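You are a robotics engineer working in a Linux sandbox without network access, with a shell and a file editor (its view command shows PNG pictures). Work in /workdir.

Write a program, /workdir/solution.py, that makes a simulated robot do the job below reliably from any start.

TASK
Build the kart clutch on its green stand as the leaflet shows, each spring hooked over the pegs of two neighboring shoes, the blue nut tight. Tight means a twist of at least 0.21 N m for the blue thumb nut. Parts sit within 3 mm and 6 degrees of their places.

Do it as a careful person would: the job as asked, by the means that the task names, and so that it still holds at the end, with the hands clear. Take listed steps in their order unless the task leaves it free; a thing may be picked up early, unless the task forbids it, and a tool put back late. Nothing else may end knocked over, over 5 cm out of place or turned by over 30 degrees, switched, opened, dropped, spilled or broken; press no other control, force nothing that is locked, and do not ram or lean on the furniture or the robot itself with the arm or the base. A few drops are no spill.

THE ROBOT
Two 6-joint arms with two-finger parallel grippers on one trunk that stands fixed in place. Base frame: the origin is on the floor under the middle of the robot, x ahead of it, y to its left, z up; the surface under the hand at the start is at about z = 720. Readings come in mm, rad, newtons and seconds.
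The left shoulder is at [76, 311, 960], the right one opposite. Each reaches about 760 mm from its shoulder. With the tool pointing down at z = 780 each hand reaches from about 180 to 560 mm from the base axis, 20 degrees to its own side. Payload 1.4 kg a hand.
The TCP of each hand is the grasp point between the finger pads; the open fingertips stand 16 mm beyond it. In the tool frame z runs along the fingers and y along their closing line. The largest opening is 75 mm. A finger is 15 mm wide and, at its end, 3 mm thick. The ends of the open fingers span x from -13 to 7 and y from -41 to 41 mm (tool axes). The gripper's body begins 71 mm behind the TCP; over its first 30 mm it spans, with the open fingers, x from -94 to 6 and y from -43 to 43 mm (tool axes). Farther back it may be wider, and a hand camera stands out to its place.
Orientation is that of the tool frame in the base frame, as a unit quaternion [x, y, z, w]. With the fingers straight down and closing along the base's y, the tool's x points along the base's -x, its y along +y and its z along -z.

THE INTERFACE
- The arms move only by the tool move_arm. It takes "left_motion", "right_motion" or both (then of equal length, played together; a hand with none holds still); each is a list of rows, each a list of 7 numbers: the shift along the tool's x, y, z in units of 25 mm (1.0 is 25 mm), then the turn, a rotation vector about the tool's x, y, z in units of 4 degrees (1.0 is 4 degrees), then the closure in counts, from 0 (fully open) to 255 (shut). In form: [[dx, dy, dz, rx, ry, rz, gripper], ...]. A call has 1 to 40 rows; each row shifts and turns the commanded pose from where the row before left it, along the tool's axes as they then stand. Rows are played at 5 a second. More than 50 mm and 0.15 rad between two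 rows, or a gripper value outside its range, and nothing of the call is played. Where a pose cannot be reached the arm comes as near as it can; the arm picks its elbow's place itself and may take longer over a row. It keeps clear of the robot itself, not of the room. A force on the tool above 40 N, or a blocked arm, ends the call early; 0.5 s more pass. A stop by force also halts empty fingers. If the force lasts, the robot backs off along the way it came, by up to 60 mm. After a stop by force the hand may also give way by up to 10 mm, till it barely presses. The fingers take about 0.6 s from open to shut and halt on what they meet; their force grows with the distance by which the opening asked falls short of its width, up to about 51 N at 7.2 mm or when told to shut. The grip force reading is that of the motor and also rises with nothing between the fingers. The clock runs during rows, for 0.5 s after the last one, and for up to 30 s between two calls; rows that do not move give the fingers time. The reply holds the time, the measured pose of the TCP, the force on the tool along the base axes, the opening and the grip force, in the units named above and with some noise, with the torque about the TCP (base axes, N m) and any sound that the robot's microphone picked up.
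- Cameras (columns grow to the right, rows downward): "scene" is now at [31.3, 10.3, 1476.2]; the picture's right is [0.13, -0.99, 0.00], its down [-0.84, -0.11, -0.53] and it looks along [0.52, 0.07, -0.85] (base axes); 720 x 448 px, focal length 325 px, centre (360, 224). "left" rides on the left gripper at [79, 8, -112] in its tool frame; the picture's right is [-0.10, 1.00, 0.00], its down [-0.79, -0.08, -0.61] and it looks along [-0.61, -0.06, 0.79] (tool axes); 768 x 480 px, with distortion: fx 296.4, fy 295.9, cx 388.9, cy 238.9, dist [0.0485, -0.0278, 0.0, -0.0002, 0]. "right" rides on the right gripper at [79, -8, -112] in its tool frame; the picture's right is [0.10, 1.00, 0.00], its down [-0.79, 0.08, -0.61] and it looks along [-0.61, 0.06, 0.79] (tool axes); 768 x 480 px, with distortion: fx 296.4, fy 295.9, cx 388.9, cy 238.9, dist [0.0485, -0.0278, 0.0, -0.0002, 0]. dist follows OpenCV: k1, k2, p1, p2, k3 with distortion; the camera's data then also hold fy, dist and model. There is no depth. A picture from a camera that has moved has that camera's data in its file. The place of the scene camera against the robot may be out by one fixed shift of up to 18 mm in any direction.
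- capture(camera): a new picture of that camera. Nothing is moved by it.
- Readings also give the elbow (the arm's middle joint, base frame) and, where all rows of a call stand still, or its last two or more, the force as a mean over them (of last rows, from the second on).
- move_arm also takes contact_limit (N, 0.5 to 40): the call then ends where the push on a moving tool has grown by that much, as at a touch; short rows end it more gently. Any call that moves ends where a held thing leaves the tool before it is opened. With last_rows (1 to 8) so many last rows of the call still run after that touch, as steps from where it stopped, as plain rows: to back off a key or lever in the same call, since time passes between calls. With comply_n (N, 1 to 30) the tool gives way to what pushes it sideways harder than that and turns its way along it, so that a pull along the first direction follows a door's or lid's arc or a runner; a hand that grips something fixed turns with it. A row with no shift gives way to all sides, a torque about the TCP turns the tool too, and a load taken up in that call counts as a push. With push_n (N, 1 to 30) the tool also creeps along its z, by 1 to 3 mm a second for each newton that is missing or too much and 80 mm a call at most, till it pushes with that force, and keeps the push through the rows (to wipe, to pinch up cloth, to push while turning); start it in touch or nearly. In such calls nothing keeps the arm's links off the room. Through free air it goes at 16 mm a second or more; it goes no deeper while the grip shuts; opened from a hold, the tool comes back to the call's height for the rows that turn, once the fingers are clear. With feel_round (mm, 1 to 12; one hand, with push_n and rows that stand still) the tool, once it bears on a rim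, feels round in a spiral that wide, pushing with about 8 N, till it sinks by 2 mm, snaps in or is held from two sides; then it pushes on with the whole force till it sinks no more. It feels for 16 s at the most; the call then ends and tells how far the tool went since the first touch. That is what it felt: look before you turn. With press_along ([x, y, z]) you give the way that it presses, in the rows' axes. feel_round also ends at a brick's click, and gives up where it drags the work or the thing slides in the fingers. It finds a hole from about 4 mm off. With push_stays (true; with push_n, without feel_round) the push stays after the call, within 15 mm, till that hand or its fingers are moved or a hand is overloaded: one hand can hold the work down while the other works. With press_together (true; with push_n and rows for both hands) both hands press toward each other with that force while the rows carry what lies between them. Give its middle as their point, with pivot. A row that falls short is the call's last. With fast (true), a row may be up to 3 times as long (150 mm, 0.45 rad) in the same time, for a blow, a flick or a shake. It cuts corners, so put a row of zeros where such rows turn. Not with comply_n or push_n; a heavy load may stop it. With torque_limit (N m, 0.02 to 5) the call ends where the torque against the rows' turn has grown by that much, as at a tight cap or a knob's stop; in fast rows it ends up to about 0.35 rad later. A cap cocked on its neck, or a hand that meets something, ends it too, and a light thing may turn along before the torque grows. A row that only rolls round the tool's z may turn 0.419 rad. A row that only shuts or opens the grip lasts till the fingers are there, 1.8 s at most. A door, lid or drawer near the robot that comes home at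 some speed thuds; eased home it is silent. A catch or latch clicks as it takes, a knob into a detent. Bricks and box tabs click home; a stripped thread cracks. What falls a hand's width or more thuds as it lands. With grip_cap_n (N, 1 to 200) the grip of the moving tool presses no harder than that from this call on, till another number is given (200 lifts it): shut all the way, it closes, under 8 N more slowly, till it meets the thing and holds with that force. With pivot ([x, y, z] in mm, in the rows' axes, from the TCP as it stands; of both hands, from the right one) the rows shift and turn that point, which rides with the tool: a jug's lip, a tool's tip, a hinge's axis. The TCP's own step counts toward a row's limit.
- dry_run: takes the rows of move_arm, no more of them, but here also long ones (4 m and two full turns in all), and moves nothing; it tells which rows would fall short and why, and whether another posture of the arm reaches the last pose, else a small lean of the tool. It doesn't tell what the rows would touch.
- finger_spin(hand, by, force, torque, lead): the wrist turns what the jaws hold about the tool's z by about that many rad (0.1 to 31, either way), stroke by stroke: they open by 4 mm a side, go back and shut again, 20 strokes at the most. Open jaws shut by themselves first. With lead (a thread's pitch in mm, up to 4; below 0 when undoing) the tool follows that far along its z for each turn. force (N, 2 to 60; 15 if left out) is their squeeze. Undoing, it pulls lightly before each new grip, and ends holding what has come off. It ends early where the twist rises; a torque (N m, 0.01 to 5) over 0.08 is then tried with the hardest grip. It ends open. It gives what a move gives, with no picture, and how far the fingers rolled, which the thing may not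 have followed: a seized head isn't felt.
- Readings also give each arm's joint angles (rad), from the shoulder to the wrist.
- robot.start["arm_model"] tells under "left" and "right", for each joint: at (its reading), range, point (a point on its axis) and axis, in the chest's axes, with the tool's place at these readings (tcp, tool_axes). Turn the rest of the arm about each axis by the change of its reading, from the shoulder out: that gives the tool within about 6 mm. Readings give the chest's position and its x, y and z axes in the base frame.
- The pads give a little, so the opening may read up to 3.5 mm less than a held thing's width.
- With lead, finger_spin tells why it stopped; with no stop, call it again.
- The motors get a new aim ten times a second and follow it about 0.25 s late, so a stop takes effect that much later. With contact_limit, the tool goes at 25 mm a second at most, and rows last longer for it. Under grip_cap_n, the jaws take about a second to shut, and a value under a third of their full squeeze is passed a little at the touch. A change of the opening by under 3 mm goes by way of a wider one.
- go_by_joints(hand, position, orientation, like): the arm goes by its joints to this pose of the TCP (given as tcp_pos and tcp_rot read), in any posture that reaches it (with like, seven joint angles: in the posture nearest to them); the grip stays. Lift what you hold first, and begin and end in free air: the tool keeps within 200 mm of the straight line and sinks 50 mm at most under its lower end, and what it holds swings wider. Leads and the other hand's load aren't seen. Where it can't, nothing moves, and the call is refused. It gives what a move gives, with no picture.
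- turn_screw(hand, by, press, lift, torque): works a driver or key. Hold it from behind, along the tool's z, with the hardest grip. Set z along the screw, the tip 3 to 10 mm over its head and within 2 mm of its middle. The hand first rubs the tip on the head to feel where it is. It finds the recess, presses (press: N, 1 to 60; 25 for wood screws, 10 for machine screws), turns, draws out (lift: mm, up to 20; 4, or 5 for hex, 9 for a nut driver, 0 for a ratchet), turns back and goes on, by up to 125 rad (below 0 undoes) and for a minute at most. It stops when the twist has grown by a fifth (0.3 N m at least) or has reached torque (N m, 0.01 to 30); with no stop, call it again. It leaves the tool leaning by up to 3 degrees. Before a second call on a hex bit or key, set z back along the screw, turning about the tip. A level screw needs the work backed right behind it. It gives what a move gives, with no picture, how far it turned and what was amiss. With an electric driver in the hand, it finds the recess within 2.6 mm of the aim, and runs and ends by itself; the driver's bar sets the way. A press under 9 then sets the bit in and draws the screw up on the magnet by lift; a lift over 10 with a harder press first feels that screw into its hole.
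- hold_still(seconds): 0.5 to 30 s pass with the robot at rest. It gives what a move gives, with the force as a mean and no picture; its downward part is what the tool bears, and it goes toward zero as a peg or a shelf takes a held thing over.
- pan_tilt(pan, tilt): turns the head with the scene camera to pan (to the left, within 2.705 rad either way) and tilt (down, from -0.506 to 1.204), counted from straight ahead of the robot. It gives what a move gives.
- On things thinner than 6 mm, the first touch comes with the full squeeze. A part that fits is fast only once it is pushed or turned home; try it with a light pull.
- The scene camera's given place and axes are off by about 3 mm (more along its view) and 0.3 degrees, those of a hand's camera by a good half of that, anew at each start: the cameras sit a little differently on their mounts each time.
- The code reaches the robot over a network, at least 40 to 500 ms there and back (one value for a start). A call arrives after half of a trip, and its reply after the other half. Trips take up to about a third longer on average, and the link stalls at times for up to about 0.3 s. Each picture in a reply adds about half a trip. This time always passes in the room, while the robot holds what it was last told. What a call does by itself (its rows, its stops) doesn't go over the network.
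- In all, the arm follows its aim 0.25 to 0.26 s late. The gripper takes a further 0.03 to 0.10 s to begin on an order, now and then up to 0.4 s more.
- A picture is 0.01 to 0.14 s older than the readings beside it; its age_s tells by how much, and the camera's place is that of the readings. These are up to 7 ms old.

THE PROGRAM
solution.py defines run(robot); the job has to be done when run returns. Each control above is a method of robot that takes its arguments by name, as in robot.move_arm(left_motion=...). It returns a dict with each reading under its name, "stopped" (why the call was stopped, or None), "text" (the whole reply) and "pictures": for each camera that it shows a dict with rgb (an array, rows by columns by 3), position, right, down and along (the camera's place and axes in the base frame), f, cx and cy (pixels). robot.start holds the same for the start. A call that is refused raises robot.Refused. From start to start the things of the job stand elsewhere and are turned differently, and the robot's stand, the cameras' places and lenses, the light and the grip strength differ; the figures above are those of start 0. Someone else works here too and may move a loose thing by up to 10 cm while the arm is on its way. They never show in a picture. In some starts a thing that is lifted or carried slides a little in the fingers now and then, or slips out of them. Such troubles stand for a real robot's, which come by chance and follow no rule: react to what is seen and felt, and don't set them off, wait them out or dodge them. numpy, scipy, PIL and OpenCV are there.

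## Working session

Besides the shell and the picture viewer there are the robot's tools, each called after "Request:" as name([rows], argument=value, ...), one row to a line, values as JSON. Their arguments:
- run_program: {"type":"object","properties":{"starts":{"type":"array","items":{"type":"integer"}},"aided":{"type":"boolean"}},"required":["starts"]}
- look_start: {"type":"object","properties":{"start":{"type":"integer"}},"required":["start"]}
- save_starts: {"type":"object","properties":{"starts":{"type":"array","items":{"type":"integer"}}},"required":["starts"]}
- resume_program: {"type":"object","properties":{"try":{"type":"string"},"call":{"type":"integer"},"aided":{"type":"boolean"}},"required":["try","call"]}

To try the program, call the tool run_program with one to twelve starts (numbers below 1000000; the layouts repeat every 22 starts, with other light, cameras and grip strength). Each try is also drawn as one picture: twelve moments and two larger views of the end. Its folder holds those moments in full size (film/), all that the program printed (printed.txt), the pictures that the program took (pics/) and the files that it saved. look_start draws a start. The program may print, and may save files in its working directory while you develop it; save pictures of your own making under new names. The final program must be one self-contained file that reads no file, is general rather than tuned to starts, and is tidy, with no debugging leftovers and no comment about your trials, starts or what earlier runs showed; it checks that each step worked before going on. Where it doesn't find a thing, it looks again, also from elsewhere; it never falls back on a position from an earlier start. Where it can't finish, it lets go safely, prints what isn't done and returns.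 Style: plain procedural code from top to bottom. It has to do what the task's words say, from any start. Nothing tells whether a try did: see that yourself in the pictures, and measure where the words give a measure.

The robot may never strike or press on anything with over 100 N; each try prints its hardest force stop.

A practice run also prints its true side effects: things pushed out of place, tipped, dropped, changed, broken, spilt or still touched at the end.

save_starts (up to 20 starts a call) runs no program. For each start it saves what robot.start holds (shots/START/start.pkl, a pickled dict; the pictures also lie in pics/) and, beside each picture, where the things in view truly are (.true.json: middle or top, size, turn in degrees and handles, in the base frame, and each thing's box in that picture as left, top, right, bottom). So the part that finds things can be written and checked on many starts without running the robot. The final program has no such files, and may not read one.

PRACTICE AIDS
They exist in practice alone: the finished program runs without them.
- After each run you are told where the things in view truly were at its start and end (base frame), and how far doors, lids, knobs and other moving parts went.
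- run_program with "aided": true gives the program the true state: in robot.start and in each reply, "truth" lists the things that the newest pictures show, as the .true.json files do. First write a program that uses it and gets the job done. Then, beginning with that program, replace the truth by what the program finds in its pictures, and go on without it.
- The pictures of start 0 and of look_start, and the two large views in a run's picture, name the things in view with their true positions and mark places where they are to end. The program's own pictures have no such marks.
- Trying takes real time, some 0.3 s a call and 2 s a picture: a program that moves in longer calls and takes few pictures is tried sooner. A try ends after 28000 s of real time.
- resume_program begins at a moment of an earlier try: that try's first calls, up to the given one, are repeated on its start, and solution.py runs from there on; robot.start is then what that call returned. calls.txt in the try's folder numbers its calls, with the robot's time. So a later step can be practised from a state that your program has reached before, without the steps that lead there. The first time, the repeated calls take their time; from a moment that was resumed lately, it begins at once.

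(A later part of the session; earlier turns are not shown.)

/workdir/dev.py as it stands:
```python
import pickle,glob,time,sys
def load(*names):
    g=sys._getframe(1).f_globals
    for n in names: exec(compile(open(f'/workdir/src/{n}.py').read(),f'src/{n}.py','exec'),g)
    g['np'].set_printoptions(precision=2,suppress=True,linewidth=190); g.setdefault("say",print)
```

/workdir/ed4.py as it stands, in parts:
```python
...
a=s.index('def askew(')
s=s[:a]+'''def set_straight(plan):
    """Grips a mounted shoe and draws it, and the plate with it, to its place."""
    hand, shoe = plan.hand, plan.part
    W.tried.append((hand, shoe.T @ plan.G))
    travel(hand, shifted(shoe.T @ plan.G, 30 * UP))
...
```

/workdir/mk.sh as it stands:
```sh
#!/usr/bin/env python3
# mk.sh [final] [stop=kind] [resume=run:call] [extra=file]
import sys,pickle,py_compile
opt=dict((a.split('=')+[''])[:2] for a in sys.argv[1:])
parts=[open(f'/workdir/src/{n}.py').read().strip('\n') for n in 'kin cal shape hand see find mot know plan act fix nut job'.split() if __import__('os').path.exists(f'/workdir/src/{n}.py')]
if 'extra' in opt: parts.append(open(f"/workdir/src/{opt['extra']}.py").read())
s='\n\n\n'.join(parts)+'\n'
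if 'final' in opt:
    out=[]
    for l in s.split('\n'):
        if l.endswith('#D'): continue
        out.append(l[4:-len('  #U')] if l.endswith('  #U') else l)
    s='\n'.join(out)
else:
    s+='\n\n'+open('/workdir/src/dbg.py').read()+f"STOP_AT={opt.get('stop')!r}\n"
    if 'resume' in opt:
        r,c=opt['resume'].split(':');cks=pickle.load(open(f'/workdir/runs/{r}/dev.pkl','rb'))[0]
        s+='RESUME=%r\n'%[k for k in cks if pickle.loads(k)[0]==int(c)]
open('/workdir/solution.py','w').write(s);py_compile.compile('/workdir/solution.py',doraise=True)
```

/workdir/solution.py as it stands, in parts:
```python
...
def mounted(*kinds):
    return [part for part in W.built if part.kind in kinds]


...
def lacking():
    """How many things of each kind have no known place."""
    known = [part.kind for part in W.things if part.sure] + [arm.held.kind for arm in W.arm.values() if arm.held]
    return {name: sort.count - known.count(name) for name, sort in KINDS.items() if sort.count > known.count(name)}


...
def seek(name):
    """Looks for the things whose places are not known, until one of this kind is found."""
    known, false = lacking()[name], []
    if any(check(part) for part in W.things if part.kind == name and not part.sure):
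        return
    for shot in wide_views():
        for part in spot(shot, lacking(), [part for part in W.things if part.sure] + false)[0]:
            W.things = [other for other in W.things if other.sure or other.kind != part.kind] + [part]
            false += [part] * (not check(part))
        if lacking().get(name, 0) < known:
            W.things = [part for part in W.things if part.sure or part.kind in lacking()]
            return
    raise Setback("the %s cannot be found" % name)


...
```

```bash
cd /workdir && cat src/know.py src/find.py
```

```text
# ---- Where the things are ----

# How well a picture has to agree with a thing for it to count as there.
FOUND = 0.4
# How high a thing is where another can lie on it.
LEDGE = {"board": 16, "stand": 10, "plate": 4.8, "shoe": 16, "guard": 1.3, "drum": 35}
# How things can lie other than upright: turned by so many degrees about their x and y.
LYING = {"weight": [(0, 90)], "bush": [(0, 90)], "spring": [(45, 0), (-45, 0), (90, 0)], "shoe": [(0, -90), (0, 90), (0, -161), (0, 132)]}


def at_height(xy, z):
    return np.c_[xy, np.full(len(xy), z)]


def middle(part):
    return apply(part.T, [0, 0, part.shape.height / 2])


def upright(part):
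    return part.T[2, 2] > 0.9


def without(things, *some):
    return [part for part in things if not any(part is other for other in some)]


def neighbours(part, within):
    centre = middle(part)[:2]
    return [other for other in without(W.things, part) if np.linalg.norm(middle(other)[:2] - centre) < within + other.shape.radius]


def ground(xy):
    """The height of what a small thing would rest on at these places: the bench, the board with its ribs, the stand and what is on it."""
    heights = np.full(len(xy), TABLE)
    for base in [part for part in W.things if part.kind in ("board", "stand")] + W.built:
        relief = np.minimum(relief_at(base.shape, apply(inv(base.T), at_height(xy, TABLE))), LEDGE.get(base.kind, 0))
        heights = np.where(relief > 0, np.maximum(heights, np.round(base.T[2, 3]) + relief), heights)
    return heights


def rests(kind):
    return [rot(np.radians([x, y, 0])) for x, y in [(0, 0)] + LYING.get(kind, [])]


def laid(kind, R, place):
    """The pose of a thing that is turned by R and rests with its middle over a point."""
    shape = SHAPES[kind]
    return pose(R, place - np.r_[R[:2, 2] * shape.height / 2, 0 if R[2, 2] > 0.9 else (shape.points @ R[2]).min()])


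def stances(part, floor, close):
    """The poses in which a thing may rest at about its place, a list for each way to rest. Only a close look tells all of them apart."""
    centre, step, period = np.r_[middle(part)[:2], floor], min(0.2, 4 / part.shape.radius), KINDS[part.kind].period
    ways = [(np.eye(3), np.arange(0, period or step, step))]
    for R in rests(part.kind)[1:] if close or not period else ():
        ways += [(R, half + np.arange(0, math.pi, step)) for half in np.arange(0, period or math.pi, math.pi)]
    return [[laid(part.kind, rot(UP * a) @ R, centre) for a in turns] for R, turns in ways]


def refit(shot, part, others, shift=3.0):
    """A resting thing's pose fitted to a picture, and how well that agrees. The drum is dark all over, so fewer of its edges show.
    The plate also seems to fit when it is out by the width of a lug, so it is tried in several turns."""
    spin = 0.1 if KINDS[part.kind].period or not upright(part) else 1e-4
    rock = 0.05 if part.kind == "shoe" and not upright(part) else 1e-3
    starts = [part.T @ turn(0.13 * k) @ inv(part.T) for k in (range(-2, 3) if part.kind == "plate" else [0])]
    fits = [fit(shot, [part], pose(None, middle(part)), [shift, shift, 0.1, rock, rock, spin], others, start=start) for start in starts]
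    move, agree = max(fits, key=lambda result: result[1] - 0.1 * abs(heading(result[0][:, 0])))
    return move @ part.T, agree * (1.2 if part.kind == "drum" else 1)


def track(shot, part, radius):
    """Follows a thing whose way of resting is known to where a picture shows it. Tells how well that agrees: 0 if it is out of sight."""
    others = neighbours(part, part.shape.radius + 40)
    T, agree = refit(shot, thing(part.kind, search(shot, part, radius, [part.T], others) if radius else part.T), others)
    show(shot, [thing(part.kind, T)], others, "track %s %.2f" % (part.kind, agree))  #D
    if agree > FOUND:
        part.T = T
    return agree


def coloured(shot, part):
    """How much of its colour a picture has where a thing should show."""
    colour = colour_maps(shot.rgb.astype(np.float32), shot.free > 0)[KINDS[part.kind].colour]
    return sample(colour, project(shot, apply(part.T, part.shape.cloud))).mean()


def locate(shots, part, radius, close=False):
    """Finds out how a thing rests near its place: it is sought in the first picture and checked in the others."""
    others = neighbours(part, part.shape.radius + 40)
    small, centre = part.shape.radius < 35, middle(part)[:2]
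    floors = np.unique(ground(np.vstack([arc(radius + 5, centre), arc(radius / 2, centre), centre]))) if small else [TABLE]
    best = (part, 0.0)
    for floor in floors:
        for poses in stances(part, floor, close):
            found = thing(part.kind, search(shots[0], thing(part.kind, poses[0]), radius, poses, others))
            found.T, agree = refit(shots[0], found, others)
            agree = np.mean([agree] + [refit(shot, found, others, 2.0)[1] for shot in shots[1:]]) * (1 if upright(found) else 0.9)
            points = apply(found.T, part.shape.points)
            foot = points[points[:, 2] < points[:, 2].min() + 1, :2]
            if small and ground(np.vstack([foot, foot.mean(0)])).max() != floor:
                agree *= 0.7
            twin = any(other.sure and other.kind != "board" and np.linalg.norm(middle(other) - middle(found)) < 6 for other in others)
            pale = close and part.kind == "weight" and max(coloured(shot, found) for shot in shots) < 0.4
            if agree > best[1] and not (twin or pale):
                best = (found, agree)
    show(shots[0], [best[0]], others, "%s %.2f" % (part.kind, best[1]))  #D
    part.sure = best[1] > (0.5 if close else 0.36)
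    if part.sure:
        part.T, part.oriented, part.flats = best[0].T, best[0].oriented, best[0].flats


def flat_side(shot, part):
    """For each quarter turn of the stand or the plate, how well the picture agrees with the flat of its shaft or bore."""
    scores = []
    for a in QUARTERS:
        trial = thing(part.kind, part.T @ turn(a))
        points, along, at = visible_edges(shot, [trial])
        top = (part.shape.owner[at] == 2) & (part.shape.points[at, 2] == part.shape.prisms[2].high)
        agree = 0.0
        if top.sum() > 15:
            frame = pose(None, points[top].mean(0))
            agree = align(shot, lambda move: (points[top], along[top]), frame, [0.4, 0.4, 0.3, 1e-3, 1e-3, 0.01], 1.2)[1]
        scores.append(agree)
        show(shot, [trial], (), "flat %.2f" % agree, around=part.shape.prisms[2].high)  #D
    return np.array(scores)


def rolled(T, angle):
    """A spring's pose, rolled about its own axis."""
    return T @ pose(rot([angle, 0, 0]), 3.7 * UP) @ pose(None, -3.7 * UP)


def roll(shot, T):
    """By how many eighths of a turn a spring is rolled from a pose, judged by the shape of its eyes in a picture."""
    rolls = np.radians(np.arange(-90, 90, 5))
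    red, scores = tint(shot.soft, 1), np.zeros(len(rolls))
    coil = project(shot, apply(T, [(x, y, z) for x in (-12.5, 12.5) for y, z in arc(4, (0, 3.7))]))
    free = cv2.fillConvexPoly(shot.free.copy(), cv2.convexHull(np.round(coil).astype(np.int32)), 0)
    for x in (-EYE, EYE):
        centre = apply(T, [[x, 0, 3.7]])
        scale = shot.K[0, 0] / apply(inv(shot.C), centre)[0, 2]
        uv = project(shot, centre) + np.argwhere(disc(5.5 * scale)) - math.ceil(5.5 * scale)
        uv = uv[sample(free, uv) > 0]
        if len(uv) > 30:
            patches = sample(red, uv + np.argwhere(np.ones((7, 7)))[:, None] - 3)
            eyes = [project(shot, apply(rolled(T, a), at_height(3.25 / 20 * arc(20) + [x, 0], 3.7))) for a in rolls]
            wires = ramp(np.array([cdist(uv, eye).min(1) for eye in eyes]), 0.7 * scale + 1.2, 0.7 * scale - 1.2)
            wires -= wires.mean(1, keepdims=True)
            scores += (wires @ patches.T).max(1) / (np.linalg.norm(wires, axis=1) + 1e-6)
    say("  roll %.0f %.3f" % (math.degrees(rolls[scores.argmax()]), scores.max() / (1e-9 + scores[len(rolls) // 2])), [x["tilt"] for x in DEV.truth or [] if "spring" in x["name"]])  #D
    return round(rolls[scores.argmax()] * 4 / math.pi) if scores.max() > 1.025 * scores[len(rolls) // 2] else 0


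def best_views(shots, part):
    """The picture that shows a thing whole and largest, and the best one from another side."""
    def worth(shot):
        seen = in_view(shot, at_height(arc(part.shape.radius + 20, middle(part)[:2]), TABLE + 10)).mean()
        seen *= not hidden(at_height([middle(part)[:2]], TABLE + 18), shot.C[:3, 3], tall)[0]
        offset = shot.C[:3, 3] - middle(part)
        return seen ** 3 * offset[2] / (offset @ offset)

    tall = [other for other in neighbours(part, 60) if other.shape.height > 30]
    worths = np.array([worth(shot) for shot in shots])
    first, *rest = [shots[k] for k in np.argsort(-worths) if worths[k] >= 0.3 * worths.max()]
    way = unit(first.C[:3, 3] - middle(part))
    return [first] + [shot for shot in rest if unit(shot.C[:3, 3] - middle(part)) @ way < 0.9][:1]


def first_look(shots, scene):
    """Finds all things in the scene picture, measures them in the hands' pictures, and lines the scene camera up with these."""
    wanted = {name: sort.count for name, sort in KINDS.items()}
    W.things, pairs = spot(scene, wanted, [])[0], []
    for part in W.things:
        if part.kind in ("stand", "drum", "plate", "guard", "nut", "spacer"):
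            rough = middle(part)[:2]
            locate(best_views(shots, part)[:1], part, 45)
            pairs += [(rough, middle(part)[:2])] * bool(part.sure)
    A = cv2.estimateAffinePartial2D(*np.float32(pairs).transpose(1, 0, 2).copy(), ransacReprojThreshold=8)[0] if len(pairs) > 2 else None
    if A is not None:
        eye = scene.C[:3, 3]
        target = np.r_[A @ np.r_[eye[:2], 1], TABLE + (eye[2] - TABLE) * math.hypot(*A[:, 0])]
        W.head = turn(heading(A[:, 0]), target) @ pose(None, -eye)
        scene.C = W.head @ scene.C
        say("head", target - eye, math.degrees(heading(A[:, 0])), [round(float(np.linalg.norm(A @ np.r_[a, 1] - b)), 1) for a, b in pairs])  #D
    W.things, W.bench = spot(scene, wanted, [])
    for part in W.things:
        locate(best_views(shots, part), part, 30 if part.kind == "board" else 12)
# ---- Spotting things by their colours ----

def kind(count, colour, spot, period, mass):
    return SimpleNamespace(count=count, colour=colour, spot=spot, period=math.radians(period), mass=mass)


# spot: radius of the coloured patch, radius beyond which that colour ends, and the patch's height.
# period: the turn after which it looks alike.
KINDS = {
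    "stand": kind(1, "green", (62, 95, 10), 360, 0),
    "board": kind(1, "brown", (60, 120, 10), 360, 0),
    "drum": kind(1, "dark", (50, 64, 25), 30, 0.6),
    "plate": kind(1, "grey", (45, 52, 5), 360, 0.3),
    "guard": kind(1, "brass", (43, 50, 2), 0, 0.08),
    "nut": kind(1, "blue", (14, 22, 14), 0, 0.03),
    "bush": kind(1, "bronze", (12, 30, 22), 0, 0.06),
    "spring": kind(4, "red", (6, 26, 15), 180, 0.005),
    "washer": kind(1, "steel", (14, 18, 14), 0, 0.015),
    "shoe": kind(4, "grey", (25, 38, 15), 360, 0.12),
    "spacer": kind(1, "dark", (15, 20, 6), 0, 0.02),
    "weight": kind(4, "brass", (6, 16, 12), 0, 0.014),
}


def ramp(x, zero, one):
    return np.clip((x - zero) / (one - zero), 0, 1)


def colour_maps(rgb, seen):
    """How much each pixel has of each colour, judged against the bench's wood."""
    warm = seen & (rgb[..., 0] > 1.35 * rgb[..., 2])
    logs = np.log(rgb / np.median(rgb[warm], 0) + 0.1) - math.log(1.1)
    light, red, blue = logs[..., 1], logs[..., 0] - logs[..., 1], logs[..., 2] - logs[..., 1]
    maps = {
        "wood": ramp(abs(blue), 0.14, 0.1) * ramp(abs(red), 0.2, 0.15) * ramp(light, -0.95, -0.8),
        "green": ramp(red, -0.22, -0.34) * ramp(blue, 0.6, 0.4),
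        "brown": ramp(red, 0.04, 0.08) * ramp(light, -0.2, -0.4) * ramp(blue, -0.2, -0.12),
        "dark": ramp(light, -0.55, -0.9) * ramp(abs(red), 0.18, 0.1) * ramp(blue, -0.35, -0.2),
        "grey": ramp(blue, 0.08, 0.17) * ramp(blue, 0.7, 0.5) * ramp(light, -1.3, -1.1) * ramp(red, -0.34, -0.22),
        "steel": ramp(blue, 0.08, 0.17) * ramp(light, -0.8, -0.5) * ramp(red, -0.34, -0.22),
        "brass": ramp(blue, -0.1, -0.25) * ramp(red, 0.34, 0.24),
        "blue": ramp(blue, 0.55, 0.9),
        "bronze": ramp(red, 0.22, 0.32) * ramp(blue, -0.15, -0.35),
        "red": ramp(red, 0.25, 0.5) * ramp(blue, -0.35, -0.15),
    }
    return {name: (m * seen).astype(np.float32) for name, m in maps.items()}


def disc(radius):
    n = math.ceil(radius)
    return (np.hypot(*np.mgrid[-n:n + 1, -n:n + 1]) <= radius).astype(np.uint8)


def spot(shot, wanted, built):
    """Rough places of things by their colours, the large ones first. wanted: how many of each kind. built: things to leave out.
    Also returns places well within the bench."""
    cell = 2.5
    grid = np.stack(np.meshgrid(np.arange(60, 960, cell), np.arange(-800, 860, cell), [TABLE + 10], indexing="ij"), -1)[:, :, 0]
    uv = project(shot, grid)
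    maps = colour_maps(sample(shot.rgb.astype(np.float32), uv), sample(shot.free, uv) > 0)
    wood = cv2.morphologyEx((maps["wood"] > 0.5).astype(np.uint8), cv2.MORPH_OPEN, disc(4))
    labels = cv2.connectedComponents(wood)[1]
    wood = (labels == 1 + np.bincount(labels.ravel())[1:].argmax()).astype(np.uint8)
    bench = cv2.morphologyEx(wood, cv2.MORPH_CLOSE, disc(75 / cell), borderValue=0)
    inland = grid[::6, ::6][cv2.erode(bench, disc(65 / cell), borderValue=0)[::6, ::6] > 0]
    bench[np.hypot(grid[..., 0] - 60, abs(grid[..., 1]) - 300) > 790] = 0
    found = []
    for name, sort in KINDS.items():
        inner, outer, height = sort.spot
        for _ in range(wanted.get(name, 0)):
            for part in built + found:
                if part.kind != "board":
                    outline = part.shape.points[part.shape.points[:, 2] > 11 * (part.kind == "stand")]
                    outline = outline * (0.5 if part.kind == "spring" else [1.2, 1.2, 1])
                    outline = on_plane(shot.C, apply(inv(shot.C) @ part.T, outline), TABLE + 10)
                    cv2.fillConvexPoly(bench, cv2.convexHull(np.round((outline - grid[0, 0])[:, 1::-1] / cell).astype(np.int32)), 0)
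            patch = maps[sort.colour] * bench
            within, beyond = disc(inner / cell), disc(outer / cell + 3) - np.pad(disc(outer / cell), 3)
            score = cv2.filter2D(patch, -1, within / within.sum()) - 0.6 * cv2.filter2D(maps[sort.colour], -1, beyond / beyond.sum())
            if name == "spacer":
                score = 1.5 * score - cv2.blur(patch, (3, 3))
            best = np.unravel_index(score.argmax(), score.shape)
            if score[best] < 0.2:
                break
            centre = grid[best]
            for _ in range(3):
                near = np.linalg.norm(grid - centre, axis=-1) < outer
                centre = np.average(grid[near], 0, patch[near] + 1e-6)
            for colour in (sort.colour,) if name in ("stand", "board", "weight") else ("grey", "steel", "dark", sort.colour):
                maps[colour][near] = 0
            found.append(thing(name, turn(0, on_plane(shot.C, apply(inv(shot.C), centre), TABLE + height) - height * UP)))
            found[-1].score = score[best]  #D
    return found, inland
```

```bash
cd /workdir && cat runs/028_start188/pics/100_left.json 2>/dev/null | head -c 600; ls runs/028_start188/pics | grep png | awk -F_ '{printf "%s ", $0}' | sed 's/.png//g; s/_left/L/g; s/_right/R/g; s/_scene/S/g' | fold -w 200 | head -20; awk '{print $4}' runs/028_start188/calls.txt | sort | uniq -c; cat fake.py | head -40
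```

```text
000L 000R 000S 005L 008L 011L 013L 016L 019L 022L 024L 027L 031R 034R 037R 039R 042R 045R 048R 050R 053R 057S 060L 062L 065L 068L 072L 077L 079L 087L 090L 093L 095L 098L 1001L 1004R 1006R 1009L 1011L 
1013L 1015L 1017L 1020R 1022R 1025L 1027L 1029L 102L 1032R 1034R 1038L 1041R 1043R 1046L 1049R 1051R 1053R 1055R 1057R 1059R 1061R 1063R 1065R 1067R 1069R 1071R 1073R 1075R 1077R 1079R 107L 1081R 1084
R 1086R 1088R 1090R 1092R 1095R 1098L 109L 1100L 1102L 1104L 1106S 1108R 1110R 1113L 1115L 1118R 1120R 1123L 1125L 1127L 1129L 1131L 1134R 1136R 1139L 1141L 1143L 1146R 1148R 1151L 1154R 1157R 1160L 1
163R 1165R 1167R 1169R 116L 1171R 1173R 1175R 1177R 1179R 1181R 1183R 1185R 1187R 1189R 1191R 1193R 1195R 1197R 1199R 1201R 1203R 1205R 1208R 120L 1211L 1214L 1216L 1218L 1220S 1222R 1224R 1227L 1229L
 1232R 1234R 1237L 1239L 123L 1241L 1243L 1245L 1248R 1250R 1253L 1255L 1257L 1260R 1262R 1265L 1268R 126L 1270R 1273L 1277R 1279R 1281R 1283R 1285R 1287R 1289R 1291R 1293R 1295R 1297R 1299R 1301R 130
3R 1305R 1307R 1309R 1311R 1313R 1315R 1317R 1319R 131L 1322R 1325L 1327L 1329L 1331L 1333S 1335R 1337R 1340L 1342L 1345R 1347R 134L 1350L 1352L 1354L 1356L 1358L 1361R 1363R 1366L 1368L 1370L 1373R 1
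375R 1378L 1381R 1383R 1386L 1390R 1392R 1394R 1396R 1398R 1400R 1402R 1404R 1406R 1408R 140L 1410R 1412R 1414R 1416R 1418R 1420R 1422R 1424R 1426R 1429L 1431L 1434R 1436R 1438R 1441R 1444L 1446L 144L
 147L 150L 155L 157L 166L 171R 174R 177R 190L 193L 196L 201L 203L 210L 214R 218R 221R 233L 236L 240L 244L 246L 253L 256L 259L 262L 265L 270L 272L 277L 281L 284L 287L 291L 293L 300L 303L 306L 309L 314L
 316L 322L 326R 330R 333R 345L 348L 351L 355L 357L 364L 367L 369L 371L 373L 375L 377L 380S 382R 384R 387L 389L 392R 395R 398L 400L 402L 404L 406L 410R 412R 415L 417L 419L 422R 425R 428L 431R 433R 437L
 440R 442R 444R 446R 448R 450R 452R 455R 457R 459R 461R 463R 465R 467R 469R 471R 474R 476R 478R 481L 483L 486R 488R 490R 494R 497L 499L 501L 503L 505S 507R 509R 512L 514L 517R 519R 522L 524L 527L 529L
 531L 534R 536R 539L 541L 543L 546R 549R 552L 555R 557R 560L 563R 566R 568R 570R 572R 574R 576R 578R 580R 582R 584R 586R 588R 590R 592R 595R 597R 599R 601R 604L 606L 609R 611R 613R 616R 620L 622L 624L
 626L 628S 630R 632R 635L 637L 640R 642R 645L 647L 649L 651L 653L 657R 659R 662L 664L 666L 669R 671R 674L 677R 679R 683L 686R 688R 690R 692R 694R 696R 698R 700R 702R 704R 706R 708R 710R 712R 715R 717R
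 719R 721R 723R 726L 728L 731R 733R 735R 738R 741L 743L 746L 748L 750S 752R 754R 757L 759L 762R 764R 767L 769L 771L 773L 775L 778R 780R 784L 786L 788L 791R 793R 796L 799R 801R 804L 807R 809R 812R 814R
 816R 818R 820R 822R 824R 826R 828R 830R 832R 834R 836R 838R 840R 842R 844R 847L 849L 853R 855R 857R 860R 863L 865L 867L 869L 871S 873R 875R 878L 880L 883R 885R 888L 890L 892L 894L 896L 899R 901R 904L
 906L 908L 912R 914R 917L 920R 922R 925L 928R 930R 932R 934R 936R 938R 940R 942R 944R 946R 949R 951R 953R 955R 957R 959R 961R 963R 965R 968L 970L 973R 975R 977R 980R 983L 985L 987L 989L 992S 994R 996R
 999L     559 capture
    811 move_arm
      1 pan_tilt
from dev import *; load('kin','cal','shape','hand','see','find','mot','know','plan','act','fix','nut','job','dbg')
import json
class Fake:
    class Refused(Exception): pass
    def __init__(s):
        s.T={h:fk(h,a.q) for h,a in W.arm.items()};s.o={h:a.opening for h,a in W.arm.items()};s.t=0;s.width=30;s.twist=0.1
        s.pic={**json.load(open('start0/pics/000_left.json')),'rgb':cv2.imread('start0/pics/000_left.png')[...,::-1].copy()}
        for h in SIDE: W.arm[h].aim=s.T[h].copy()
    def reply(s):
        r={'t':s.t,'stopped':None,'text':'','pictures':{h:s.pic for h in SIDE}}
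        for h,T in s.T.items():
            r.update({h+'_joint angles':np.insert(ik(h,T),2,0),h+'_tcp_pos':T[:3,3],h+'_tcp_rot':Rotation.from_matrix(T[:3,:3]).as_quat(),h+'_opening':s.o[h],h+'_grasp_force':0,h+'_wrist_torque':[0,0,s.twist]})
        return r
    def move_arm(s,**k):
        for h in SIDE:
            rows=k.get(h+'_motion',[]);assert len(rows)<=40
            for r in rows:
                r=np.array(r);assert np.linalg.norm(r[:3])<=2 and np.radians(4*np.linalg.norm(r[3:6]))<=.15
                s.T[h]=s.T[h]@pose(rot(np.radians(4*r[3:6])),25*r[:3]);s.t+=.2;s.o[h]=max(75*(1-r[6]/255),s.width)
        s.twist+=0.0
        return s.reply()
    def capture(s,camera): return s.reply()
    def hold_still(s,seconds): return s.reply()
def at(run,cond):
    for ck in pickle.load(open(f'runs/{run}/dev.pkl','rb'))[0]:
        n,reply,state=pickle.loads(ck);unflatten(state);W.reply=reply
        if cond(): W.robot=Fake();return W.robot
```

```bash
cd /workdir && cat src/see.py; cat src/dbg.py
```

```text
# ---- Fitting shapes to pictures ----

STRIDES = np.linspace(0, 1, 48) ** 1.5


def thing(kind, T):
    return SimpleNamespace(kind=kind, shape=SHAPES[kind], T=T, sure=False, oriented=kind not in ("stand", "plate"), flats=np.zeros(4))


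def relief_at(shape, points):
    """A shape's height at points given in its own frame."""
    cell = np.clip(np.round((points[..., :2] + shape.half) * 4).astype(int), 0, 8 * shape.half - 1)
    return shape.relief[cell[..., 1], cell[..., 0]]


def hidden(points, eye, things):
    """Which points have one of the things between them and the eye."""
    blocked = np.zeros(len(points), bool)
    ways = (eye - points) / np.linalg.norm(eye - points, axis=1)[:, None]
    for other in things:
        shape, to_part = other.shape, inv(other.T)
        if not (np.linalg.norm(np.cross(ways, other.T[:3, 3] - eye), axis=1) < shape.radius + shape.height).any():
            continue
        p, d = apply(to_part, points), ways @ other.T[:3, :3] + 1e-9
        ends = (np.array([[-shape.half, -shape.half, 0], [shape.half, shape.half, shape.height]])[:, None] - p) / d
        near, far = np.maximum(ends.min(0).max(1), 0.6), ends.max(0).min(1)
        at = np.flatnonzero((far > near) & ~blocked)
        t = near[at, None] + (far - near)[at, None] * STRIDES
        x = p[at, None] + t[..., None] * d[at, None]
        blocked[at] = ((x[..., 2] > 0) & (x[..., 2] < relief_at(shape, x))).any(1)
    return blocked


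def free_view(shot):
    """Where the picture is not covered by the hand's own gripper."""
    mask = np.zeros(shot.rgb.shape[:2], np.uint8)
    mask[3:-3, 3:-3] = 1
    if shot.hand in SIDE:
        to_camera = inv(camera_mount(shot.hand))
        for piece in gripper_corners(shot.opening)[:5]:
            uv = pixels(shot, apply(to_camera, piece))
            cv2.fillConvexPoly(mask, cv2.convexHull(np.round(uv).astype(np.int32)), 0)
    return cv2.erode(mask, np.ones((7, 7), np.uint8))


def prepare(shot):
    """Adds to a picture a smoothed copy for finding edges, and its mask of free view."""
    rgb = shot.rgb.astype(np.float32)
    shot.soft = cv2.GaussianBlur(np.sqrt(rgb / np.median(rgb[:200]) + 0.05), (0, 0), 0.7)
    shot.free = free_view(shot)
    return shot


def in_view(shot, points):
    uv = np.clip(np.round(project(shot, points)).astype(int), 0, np.array(shot.free.shape[::-1]) - 1)
    return shot.free[uv[:, 1], uv[:, 0]] > 0


def altered(shot, **changes):
    return SimpleNamespace(**{**vars(shot), **changes})


def tint(colours, channel):
    """How much more red there is than green (channel 1) or blue (channel 2)."""
    return (colours[..., 0] - colours[..., channel]) / (colours[..., 0] + colours[..., channel])


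def brass_about(shot, T, low, gap):
    """How brassy a picture is within the outline of a weight, from a height up, and in a band at a gap around that."""
    def outline(grown):
        uv = project(shot, apply(T, np.vstack([at_height(arc(4.4 + grown), z) for z in (low, 24.5)])))
        return cv2.fillConvexPoly(np.zeros_like(shot.free), cv2.convexHull(np.round(uv * 16).astype(np.int32)), 1, shift=4) > 0

    return [np.r_[tint(shot.soft[where], 2), 0] for where in (outline(0), outline(gap + 3) & ~outline(gap))]


def suited(shot, kind):
    """The picture as it shows a kind of part best: springs by their redness alone."""
    return altered(shot, soft=np.dstack([1.5 * tint(shot.soft, 1)] * 2)) if kind == "spring" else shot


def visible_edges(shot, group, others=()):
    """Places and directions of those edge points of a group of things that the picture should show."""
    eye = shot.C[:3, 3]
    found = []
    for part in group:
        shape = part.shape
        facing = np.einsum("nfk,nk->nf", shape.faces, apply(inv(part.T), eye) - shape.points) > 0
        at = np.flatnonzero(np.where(shape.smooth, facing[:, 0] != facing[:, 1], facing.any(1)))
        at = at[in_view(shot, apply(part.T, shape.points[at]))]
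        lifted = shape.points[at] + 0.4 * shape.faces[at, 0] + 0.4 * shape.faces[at, 1] * [1, 1, 0] + 0.2 * UP
        at = at[~hidden(apply(part.T, lifted), eye, list(group) + list(others))]
        found.append(np.c_[apply(part.T, shape.points[at]), shape.along[at] @ part.T[:3, :3].T, at])
    found = np.vstack(found)
    return found[:, :3], found[:, 3:6], found[:, 6].astype(int)


def edge_offsets(shot, points, along, spread):
    """For each edge point: how far across it the picture has an edge, how clear that is, and the way across."""
    uv = project(shot, points)
    run = project(shot, points + along) - uv
    run /= np.linalg.norm(run, axis=1)[:, None] + 1e-9
    across = run[:, ::-1] * [1, -1]
    steps = np.arange(-2.5 * spread - 1, 2.5 * spread + 1.01, 0.5)
    line = uv[:, None] + steps[:, None] * across[:, None]
    profile = sum(sample(shot.soft, line + k * run[:, None]) for k in (-1, 0, 1)) / 3
    slope = np.linalg.norm(profile[:, 2:] - profile[:, :-2], axis=-1)
    a, b, c = slope[:, :-2], slope[:, 1:-1], slope[:, 2:]
    offset = steps[2:-2] + 0.25 * (c - a) / np.maximum(2 * b - a - c, 1e-9)
    clear = np.where((b >= a) & (b > c), b ** 2 / (b ** 2 + 0.03 ** 2), 0)
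    best = np.argmax(clear * np.sqrt(b) * np.exp(-0.5 * (steps[2:-2] / spread) ** 2), axis=1)[:, None]
    clear = np.take_along_axis(clear, best, 1)[:, 0]
    return np.where(clear > 0, np.take_along_axis(offset, best, 1)[:, 0], 0), clear, across


def align(shot, edges, frame, sigma, spread, move=np.eye(4)):
    """Finds the rigid motion that lays edge points onto the picture's edges. sigma: how far they may shift and turn in the frame.
    move: the motion to begin with. Returns the motion and the share of the points that agree."""
    first = inv(frame) @ move @ frame
    x = np.r_[first[:3, 3], rotvec(first[:3, :3])]
    prior = np.asarray(sigma, float) ** -2
    for step in range(12):
        if step % 4 == 0:
            points, along = edges(move)
        if len(points) < 12:
            return move, 0.0
        now = apply(move, points)
        reach = max(0.8, spread * 0.78 ** step)
        offset, clear, across = edge_offsets(shot, now, along @ move[:3, :3].T, reach)
        uv = project(shot, now)
        slope = np.stack([((project(shot, now + 0.1 * axis) - uv) * across).sum(1) * 10 for axis in frame[:3, :3].T], 1)
        J = np.c_[slope, np.cross(apply(inv(frame), now) - x[:3], slope)]
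        w = clear / (1 + (offset / reach) ** 2) ** 2 * min(1, 100 / len(points)) / 0.5 ** 2
        x = x + np.linalg.solve(J.T @ (J * w[:, None]) + np.diag(prior), J.T @ (w * offset) - prior * x)
        move = frame @ pose(rot(x[3:]), x[:3]) @ inv(frame)
    return move, float(np.mean(clear * np.exp(-0.5 * (offset / 0.9) ** 2)))


def fit(shot, group, frame, sigma, others=(), spread=3.0, start=np.eye(4)):
    """Aligns a rigid group of things with the picture."""
    def edges(move):
        points, along, _ = visible_edges(shot, [thing(part.kind, move @ part.T) for part in group], others)
        return apply(inv(move), points), along @ move[:3, :3]

    return align(suited(shot, group[0].kind), edges, frame, sigma, spread, start)


def measure_mount(shots):
    """How a hand's camera sits on its mount, from where the open fingers show in its pictures."""
    hand = shots[0].hand
    view = prepare(altered(shots[0], rgb=np.median([s.rgb for s in shots], 0), C=W.mount[hand]))
    points = np.vstack([a + (b - a) * np.linspace(0.2, 0.8, 6)[:, None] for a, b in zip(FINGER_OUTLINE, FINGER_OUTLINE[1:])])
    along = np.repeat([unit(d) for d in np.diff(FINGER_OUTLINE, axis=0)], 6, 0)
    both = [np.vstack([v, v * [1, -1, 1]]) for v in (points, along)]
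    move, agree = align(view, lambda move: both, W.mount[hand], [1.6, 1.6, 2.5, 0.003, 0.003, 0.003], 7.0)
    error = inv(W.mount[hand]) @ inv(move) @ W.mount[hand]
    say("mount", hand, error[:3, 3], agree)  #D
    if agree > 0.5:
        W.model[hand][11:17] = np.r_[error[:3, 3], rotvec(error[:3, :3])]


def search(shot, part, radius, poses, others=()):
    """Tries each of the poses at all level shifts within a radius. Returns the best."""
    centre = apply(part.T, [0, 0, 0.6 * part.shape.height])
    cell = max(0.6, np.linalg.norm(centre - shot.C[:3, 3]) / shot.K[0, 0] * 1.2)
    r = math.ceil(radius / cell)
    n = r + math.ceil((part.shape.radius + 1.5 * part.shape.height) / cell)
    xs, ys = np.meshgrid(np.arange(-n, n + 1) * cell, np.arange(-n, n + 1) * cell)
    uv = project(shot, centre + np.stack([xs, ys, 0 * xs], -1))
    flat, free = sample(suited(shot, part.kind).soft, uv), sample(shot.free, uv)
    gx, gy = cv2.Sobel(flat, -1, 1, 0) / 8, cv2.Sobel(flat, -1, 0, 1) / 8
    maps = []
    for a in np.arange(12) * math.pi / 12:
        across = ((gy * math.cos(a) - gx * math.sin(a)) ** 2).sum(-1)
        lengthwise = ((gx * math.cos(a) + gy * math.sin(a)) ** 2).sum(-1)
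        strength = (across - lengthwise) / (across + 4 * lengthwise + 0.03 ** 2)
        maps.append(cv2.GaussianBlur(np.where(free > 0, np.maximum(strength, 0), 0.2).astype(np.float32), (0, 0), 0.7))
    best = (-1.0, part.T)
    for T in poses:
        points, along, _ = visible_edges(shot, [thing(part.kind, T)], others)
        keep = slice(None, None, max(1, len(points) // 150))
        a, b = (on_plane(shot.C, apply(inv(shot.C), p[keep]), centre[2])[:, :2] for p in (points, points + along))
        bins = np.round(np.arctan2(*(b - a).T[::-1]) * 12 / math.pi).astype(int) % 12
        total = np.zeros((2 * r + 1, 2 * r + 1), np.float32)
        for k, (i, j) in zip(bins, np.clip(np.round((a - centre[:2]) / cell).astype(int) + n - r, 0, 2 * (n - r))):
            total += maps[k][j:j + 2 * r + 1, i:i + 2 * r + 1]
        _, score, _, at = cv2.minMaxLoc(total / (len(a) + 15))
        if score > best[0]:
            best = (score, pose(None, np.r_[(np.array(at) - r) * cell, 0]) @ T)
    return best[1]
import pickle, os, time, glob, traceback
np.set_printoptions(precision=2, suppress=True, linewidth=190)
TILES = []
DEV = SimpleNamespace(calls=0, n=0, live=False, truth=None)
def say(*a): print('%4.0f' % (W.reply['t'] if hasattr(W, 'reply') else 0), *a, **({'file': DEV.log, 'flush': True} if DEV.live else {}))
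def show(s, group, others=(), label='', size=320, around=None):
    P = visible_edges(s, group, others)[0]
    uv = project(s, P) if len(P) > 3 else project(s, np.array([middle(g) for g in group]))
    box = uv if around is None else project(s, apply(group[0].T, at_height(arc(14), around)))
    c = (box.min(0) + box.max(0)) / 2; h = max((box.max(0) - box.min(0)).max() / 2 + 10, 25); sc = size / 2 / h
    M = np.array([[sc, 0, size / 2 - sc * c[0]], [0, sc, size / 2 - sc * c[1]]])
    im = cv2.warpAffine(np.asarray(s.rgb, np.uint8), M, (size, size), flags=cv2.INTER_CUBIC); im = (255 * (im / 255.) ** .7).astype(np.uint8)
    for p in (uv @ M[:, :2].T + M[:, 2])[:len(P)]: cv2.circle(im, tuple(np.round(p * 16).astype(int)), 9, (0, 255, 255), -1, cv2.LINE_AA, 4)
    cv2.putText(im, '%d t%d %s' % (len(TILES), W.reply['t'] if hasattr(W, 'reply') else 0, label), (3, 14), 0, .5, (255, 0, 255), 1, cv2.LINE_AA)
    TILES.append(cv2.imencode('.jpg', im[..., ::-1], [1, 85])[1]); LABELS.append((W.reply['t'] if hasattr(W, 'reply') else 0, label))
LABELS = []
def true_of(word): return [(x["centre"], x["yaw"]) for x in (DEV.truth or []) if word in x["name"]]
def frame_turn():
    """My frame's turn against the true one, from the first truth."""
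    if not hasattr(DEV, "turned"):
        pairs = [(middle(p)[:2], np.array(x["centre"][:2])) for p in DEV.first for x in DEV.first_truth if p.kind in x["name"] and np.linalg.norm(middle(p)[:2] - x["centre"][:2]) < 35]
        A = cv2.estimateAffinePartial2D(*np.float32(pairs).transpose(1, 0, 2).copy(), ransacReprojThreshold=5)[0]
        DEV.turned = -heading(A[:, 0]); say("frame turn %.1f" % math.degrees(DEV.turned), len(pairs))
    return DEV.turned
def truth_report():
    if not hasattr(DEV, "first"): DEV.first = [thing(p.kind, p.T.copy()) for p in W.things]
    if not DEV.truth or not W.built: return
    S = W.built[0].T; out = []
    hub = next((x for k in ("plate", "bush", "drum", "spacer") for x in DEV.truth if k in x["name"] and any(p.kind == k for p in W.built)), None)
    if hub is None: return
    S = turn(heading(S[:, 0]) - frame_turn(), np.r_[hub["centre"][:2], 720])
    for x in DEV.truth:
        p = apply(inv(S), x["centre"])
        if np.hypot(*p[:2]) > 60: continue
        name = x["name"].split()[-1]; yaw = x["yaw"] - math.degrees(heading(S[:, 0]))
        if np.hypot(*p[:2]) > 15: out.append("%s r%.0f a%.0f z%.0f y%.0f" % (name, np.hypot(*p[:2]), (math.degrees(heading(p)) + 20) % 90 - 20, p[2], (yaw + 20) % 90 - 20) + " t%d" % x["tilt"])
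        else: out.append("%s (%.0f %.0f %.0f) y%.0f" % (name, *p, (yaw + 180) % 360 - 180) + " t%d" % x["tilt"])
    say("TRUTH", "; ".join(sorted(out)))
def final_truth():
    if not DEV.truth: return
    for hand in SIDE:
        S = W.built[0].T[:3, 3]; az = heading(S - [60, 300 * SIDE[hand], 0]); T = pose(tool_axes(az, 0.5), S + [-110 * math.cos(az), -110 * math.sin(az), 70])
        if strain(hand, T) < math.inf: travel(hand, T); shoot(hand); truth_report()
def sounds(): return [l for l in W.reply["text"].split("\n") if not l.startswith(("left", "right", "chest", "head", "t:"))]
def tiles(name, T=None, cols=6, size=320):
    t = [cv2.resize(cv2.imdecode(x, 1), (size, size), interpolation=cv2.INTER_AREA) for x in (TILES if T is None else T)]; t += [0 * t[0]] * (-len(t) % cols)
    cv2.imwrite(name, np.vstack([np.hstack(t[i:i + cols]) for i in range(0, len(t), cols)]))
class Proxy:
    def __init__(self, robot): self.r = robot; self.start = robot.start; self.Refused = robot.Refused
    def __getattr__(self, name):
        def call(**kw):
            out = getattr(self.r, name)(**kw); DEV.calls += 1; DEV.truth = out.get('truth', DEV.truth)
            if name != 'capture':
                DEV.heard = [l for l in out['text'].split('\n') if not l.startswith(('left', 'right', 'chest', 'head', 't:', 'stops so far'))]
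                if DEV.heard and not out['stopped']: say('HEARD', DEV.heard)
            CALLS.append((DEV.calls, name, kw, {k: v for k, v in out.items() if k not in ('pictures', 'truth')}, {h: ik(h, a.aim) for h, a in getattr(W, 'arm', {}).items()})); return out
        return call
def harness(robot):
    DEV.first_truth = robot.start.get("truth"); DEV.live = True; DEV.log = open('log.txt', 'w'); return Proxy(robot)
def flat_state():
    index = list(W.things) + [a.held for a in W.arm.values() if a.held]
    at = lambda p: next(i for i, o in enumerate(index) if o is p)
    s = {k: v for k, v in vars(W).items() if k not in ('robot', 'reply', 'things', 'built', 'arm', 'fallen')}
    arms = {h: {**vars(a), 'held': at(a.held) if a.held else None} for h, a in W.arm.items()}
    return s, [{k: v for k, v in vars(p).items() if k != 'shape'} for p in index], len(W.things), [at(p) for p in W.built], arms
def unflatten(state):
    s, parts, n, built, arms = state
    vars(W).update(s); index = [thing(p['kind'], p['T']) for p in parts]
    for a, p in zip(index, parts): vars(a).update(p)
    W.things, W.built = index[:n], [index[i] for i in built]
    W.arm = {h: SimpleNamespace(**{**a, 'held': None if a['held'] is None else index[a['held']]}) for h, a in arms.items()}
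SNAPS = []; JPG = {}
def snap(label, shot, *args):
    if not DEV.live: return
    if not hasattr(shot, 'key'): shot.key = len(JPG); JPG[shot.key] = cv2.imencode('.jpg', np.asarray(shot.rgb, np.uint8)[..., ::-1], [1, 96, cv2.IMWRITE_JPEG_SAMPLING_FACTOR, cv2.IMWRITE_JPEG_SAMPLING_FACTOR_444])[1]
    SNAPS.append((W.reply['t'], label, args, pickle.dumps(({k: v for k, v in vars(shot).items() if k not in ('rgb', 'soft', 'free')}, flat_state()))))
def unsnap(snaps, jpg, i):
    t, label, args, blob = snaps[i]; s, state = pickle.loads(blob); unflatten(state); W.reply = {'t': t}
    return prepare(SimpleNamespace(**s, rgb=cv2.imdecode(jpg[s['key']], 1)[..., ::-1]))
CKS = []; CALLS = []; DRIVES = []
def checkpoint(this):
    CKS.append(pickle.dumps((DEV.calls, {k: v for k, v in W.reply.items() if k not in ('pictures', 'text', 'truth')}, flat_state()))); say('#', DEV.calls, this.kind); truth_report()
    if this.kind == globals().get('STOP_AT'): raise SystemExit
def restore(robot):
    if 'RESUME' not in globals(): return False
    DEV.calls, reply, state = pickle.loads(RESUME[0]); unflatten(state); W.robot, W.reply = robot, reply
    say('resumed', DEV.calls); return True
if 'run' in globals():
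    real_run = globals().get('experiment', run)
    def run(robot):
        try: real_run(robot)
        except SystemExit: pass
        except Exception: print(traceback.format_exc()[-700:]); say(traceback.format_exc())
        finally:
            say('end, cpu %.0f' % time.process_time()); pickle.dump((CKS, TILES, LABELS), open('dev.pkl', 'wb')); pickle.dump((CALLS, DRIVES), open('calls.pkl', 'wb')); pickle.dump((SNAPS, JPG), open('snaps.pkl', 'wb'))
```

```bash
cd /workdir && cat > t100.py <<'E'
import sys,json,cv2,numpy as np
run=sys.argv[1]; at=np.array([float(x) for x in sys.argv[2].split(',')]); half=float(sys.argv[3]); out=[]
import glob
for n in sys.argv[4:]:
    f=glob.glob(f'runs/{run}/pics/{int(n):03d}_*.png')[0]; im=cv2.imread(f); j=json.load(open(f[:-4]+'.json'))
    d=at-j['position']; z=d@j['along']; u=j['cx']+j['f']*(d@j['right'])/z; v=j['cy']+j['f']*(d@j['down'])/z
    h=half*j['f']/z; S=400; sc=S/2/h
    t=cv2.warpAffine(im,np.array([[sc,0,S/2-sc*u],[0,sc,S/2-sc*v]]),(S,S),flags=cv2.INTER_CUBIC); t=(255*(t/255.)**.75).astype(np.uint8)
    cv2.putText(t,f.split('/')[-1],(3,15),0,.5,(255,0,255),1); out.append(t)
out+=[0*out[0]]*(-len(out)%4)
cv2.imwrite('v/a.png',np.vstack([np.hstack(out[i:i+4]) for i in range(0,len(out),4)]))
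E
python3 t100.py 028_start188 460,150,780 70 351 355 357 364 367 369 371 373 375 377 382 384
```

```text
(no output)
```

View /workdir/v/a.png

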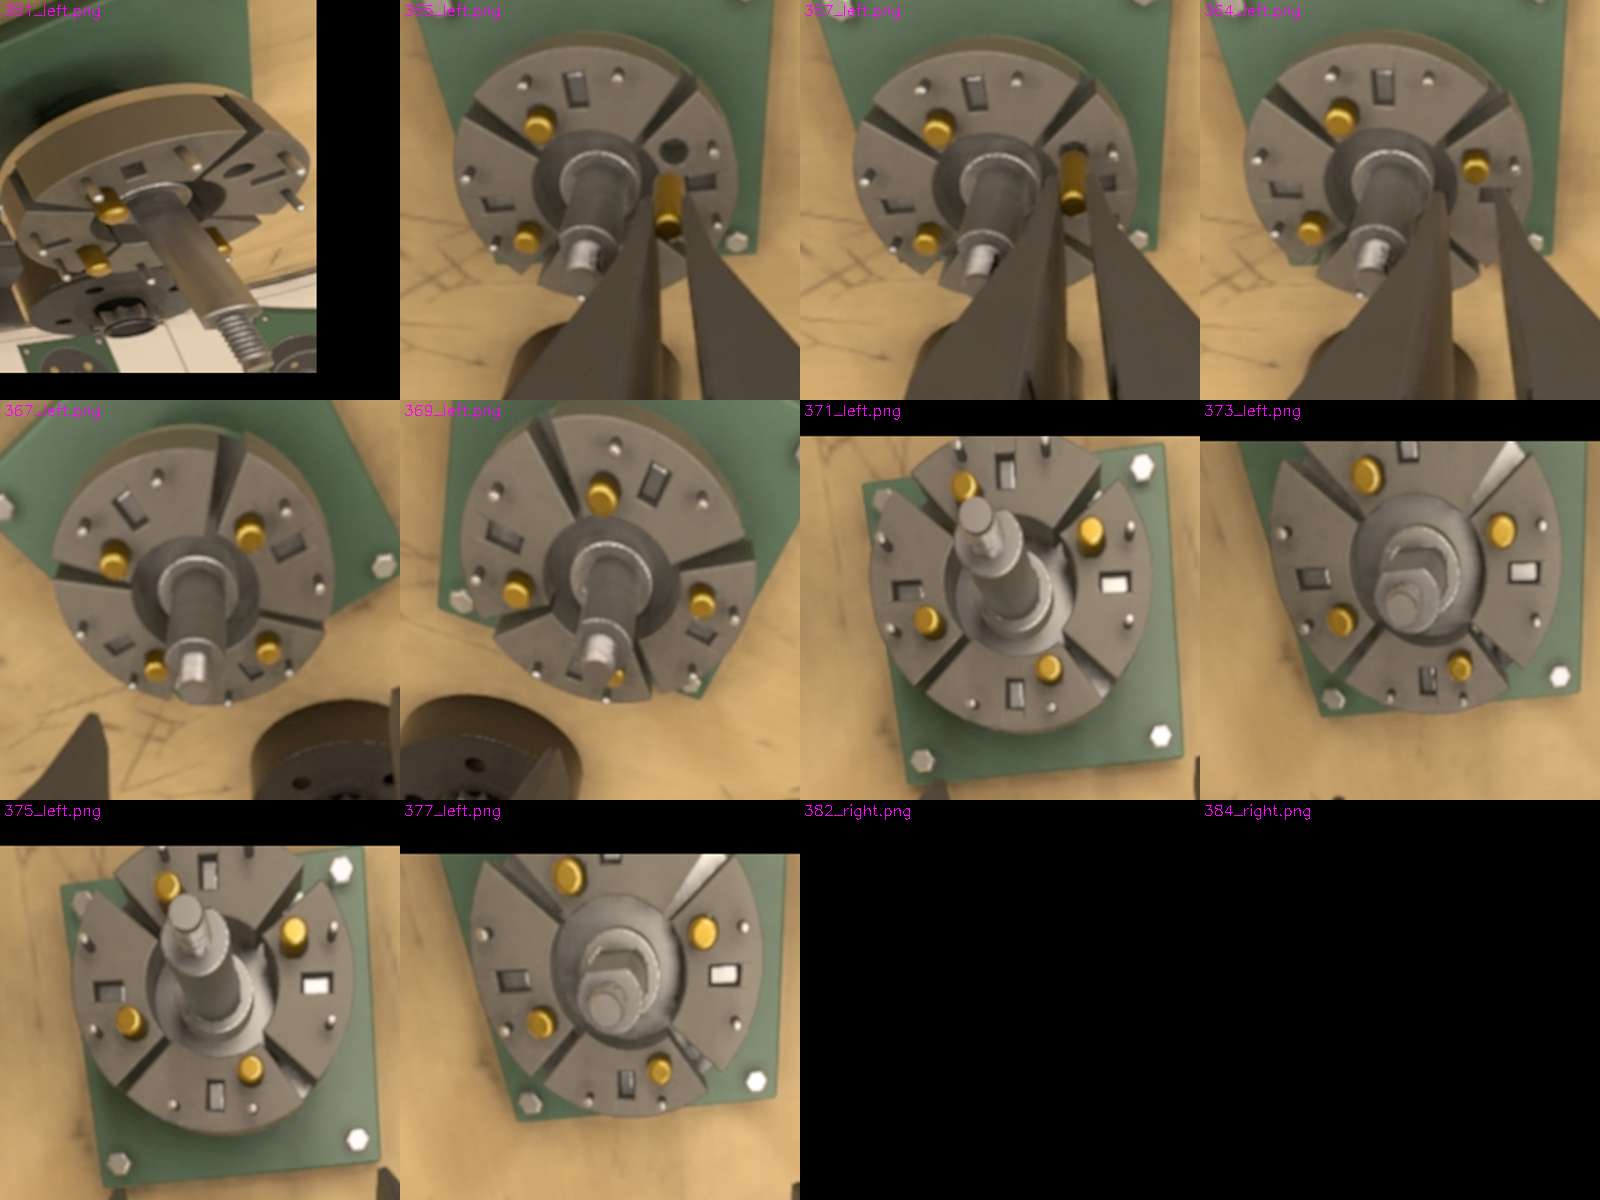

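```bash
cd /workdir && cp solution.py final_028.py && ./mk.sh stop=spring && python3 - <<'E'
s=open('/workdir/solution.py').read()
s=s.replace('''    known, false = lacking()[name], []
''','''    known, false = lacking()[name], []
    if name == "weight" and len(mounted("weight")) == 3: raise SystemExit
''')
open('/workdir/solution.py','w').write(s)
E
```

```text
(no output)
```

Request:
run_program(starts=[188], aided=false)

```text
start 188: the program ran to its end; ended at 764 s after 325 calls; force stops 0; side effects: none; picture: runs/029_start188/film.png
truly, at the start (base frame, mm): black spacer middle [377.0, 243.0, 724.0], turned 159.0 degrees; drive plate middle [390.0, 393.0, 729.0], turned -41.0 degrees; clutch shoe middle [245.0, 70.0, 732.0], turned 145.0 degrees; brass weight middle [437.0, 37.0, 732.0], turned 33.0 degrees; red spring middle [415.0, -195.0, 735.0], turned -90.0 degrees; clutch shoe middle [327.0, 102.0, 732.0], turned 46.0 degrees; brass weight middle [445.0, -81.0, 732.0], turned -123.0 degrees; red spring middle [465.0, -195.0, 735.0], turned -90.0 degrees; clutch shoe middle [565.0, -10.0, 732.0], turned 38.0 degrees; brass weight middle [677.0, -15.0, 732.0], turned 92.0 degrees; red spring middle [515.0, -195.0, 735.0], turned -90.0 degrees; clutch shoe middle [388.0, -331.0, 732.0], turned 26.0 degrees; brass weight middle [324.0, -126.0, 732.0], turned 30.0 degrees; red spring middle [565.0, -195.0, 735.0], turned -90.0 degrees; bronze bush middle [230.0, 136.0, 740.0], turned 13.0 degrees; gold grease guard middle [624.0, 332.0, 725.0], turned -13.0 degrees
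truly, at the end (base frame, mm): drive plate middle [460.0, 150.0, 767.0], turned -87.0 degrees; clutch shoe middle [458.0, 183.0, 775.0], turned 92.0 degrees; brass weight middle [486.0, 163.0, 775.0], turned 64.0 degrees; red spring middle [415.0, -195.0, 735.0], turned -90.0 degrees; clutch shoe middle [427.0, 148.0, 775.0], turned -179.0 degrees; brass weight middle [433.0, 136.0, 775.0], turned -78.0 degrees; clutch shoe middle [493.0, 151.0, 775.0], turned 4.0 degrees; brass weight middle [446.0, 177.0, 775.0], turned -118.0 degrees; red spring middle [515.0, -195.0, 735.0], turned -90.0 degrees; clutch shoe middle [461.0, 116.0, 775.0], turned -87.0 degrees; brass weight middle [473.0, 123.0, 775.0], turned 3.0 degrees; red spring middle [565.0, -195.0, 735.0], turned -90.0 degrees; bronze bush middle [230.0, 136.0, 740.0], turned 13.0 degrees; clutch drum middle [625.0, 122.0, 745.0], turned 147.0 degrees; thrust washer middle [490.0, -243.0, 733.0], turned -90.0 degrees; blue thumb nut middle [465.0, 561.0, 728.0], turned 172.0 degrees
```

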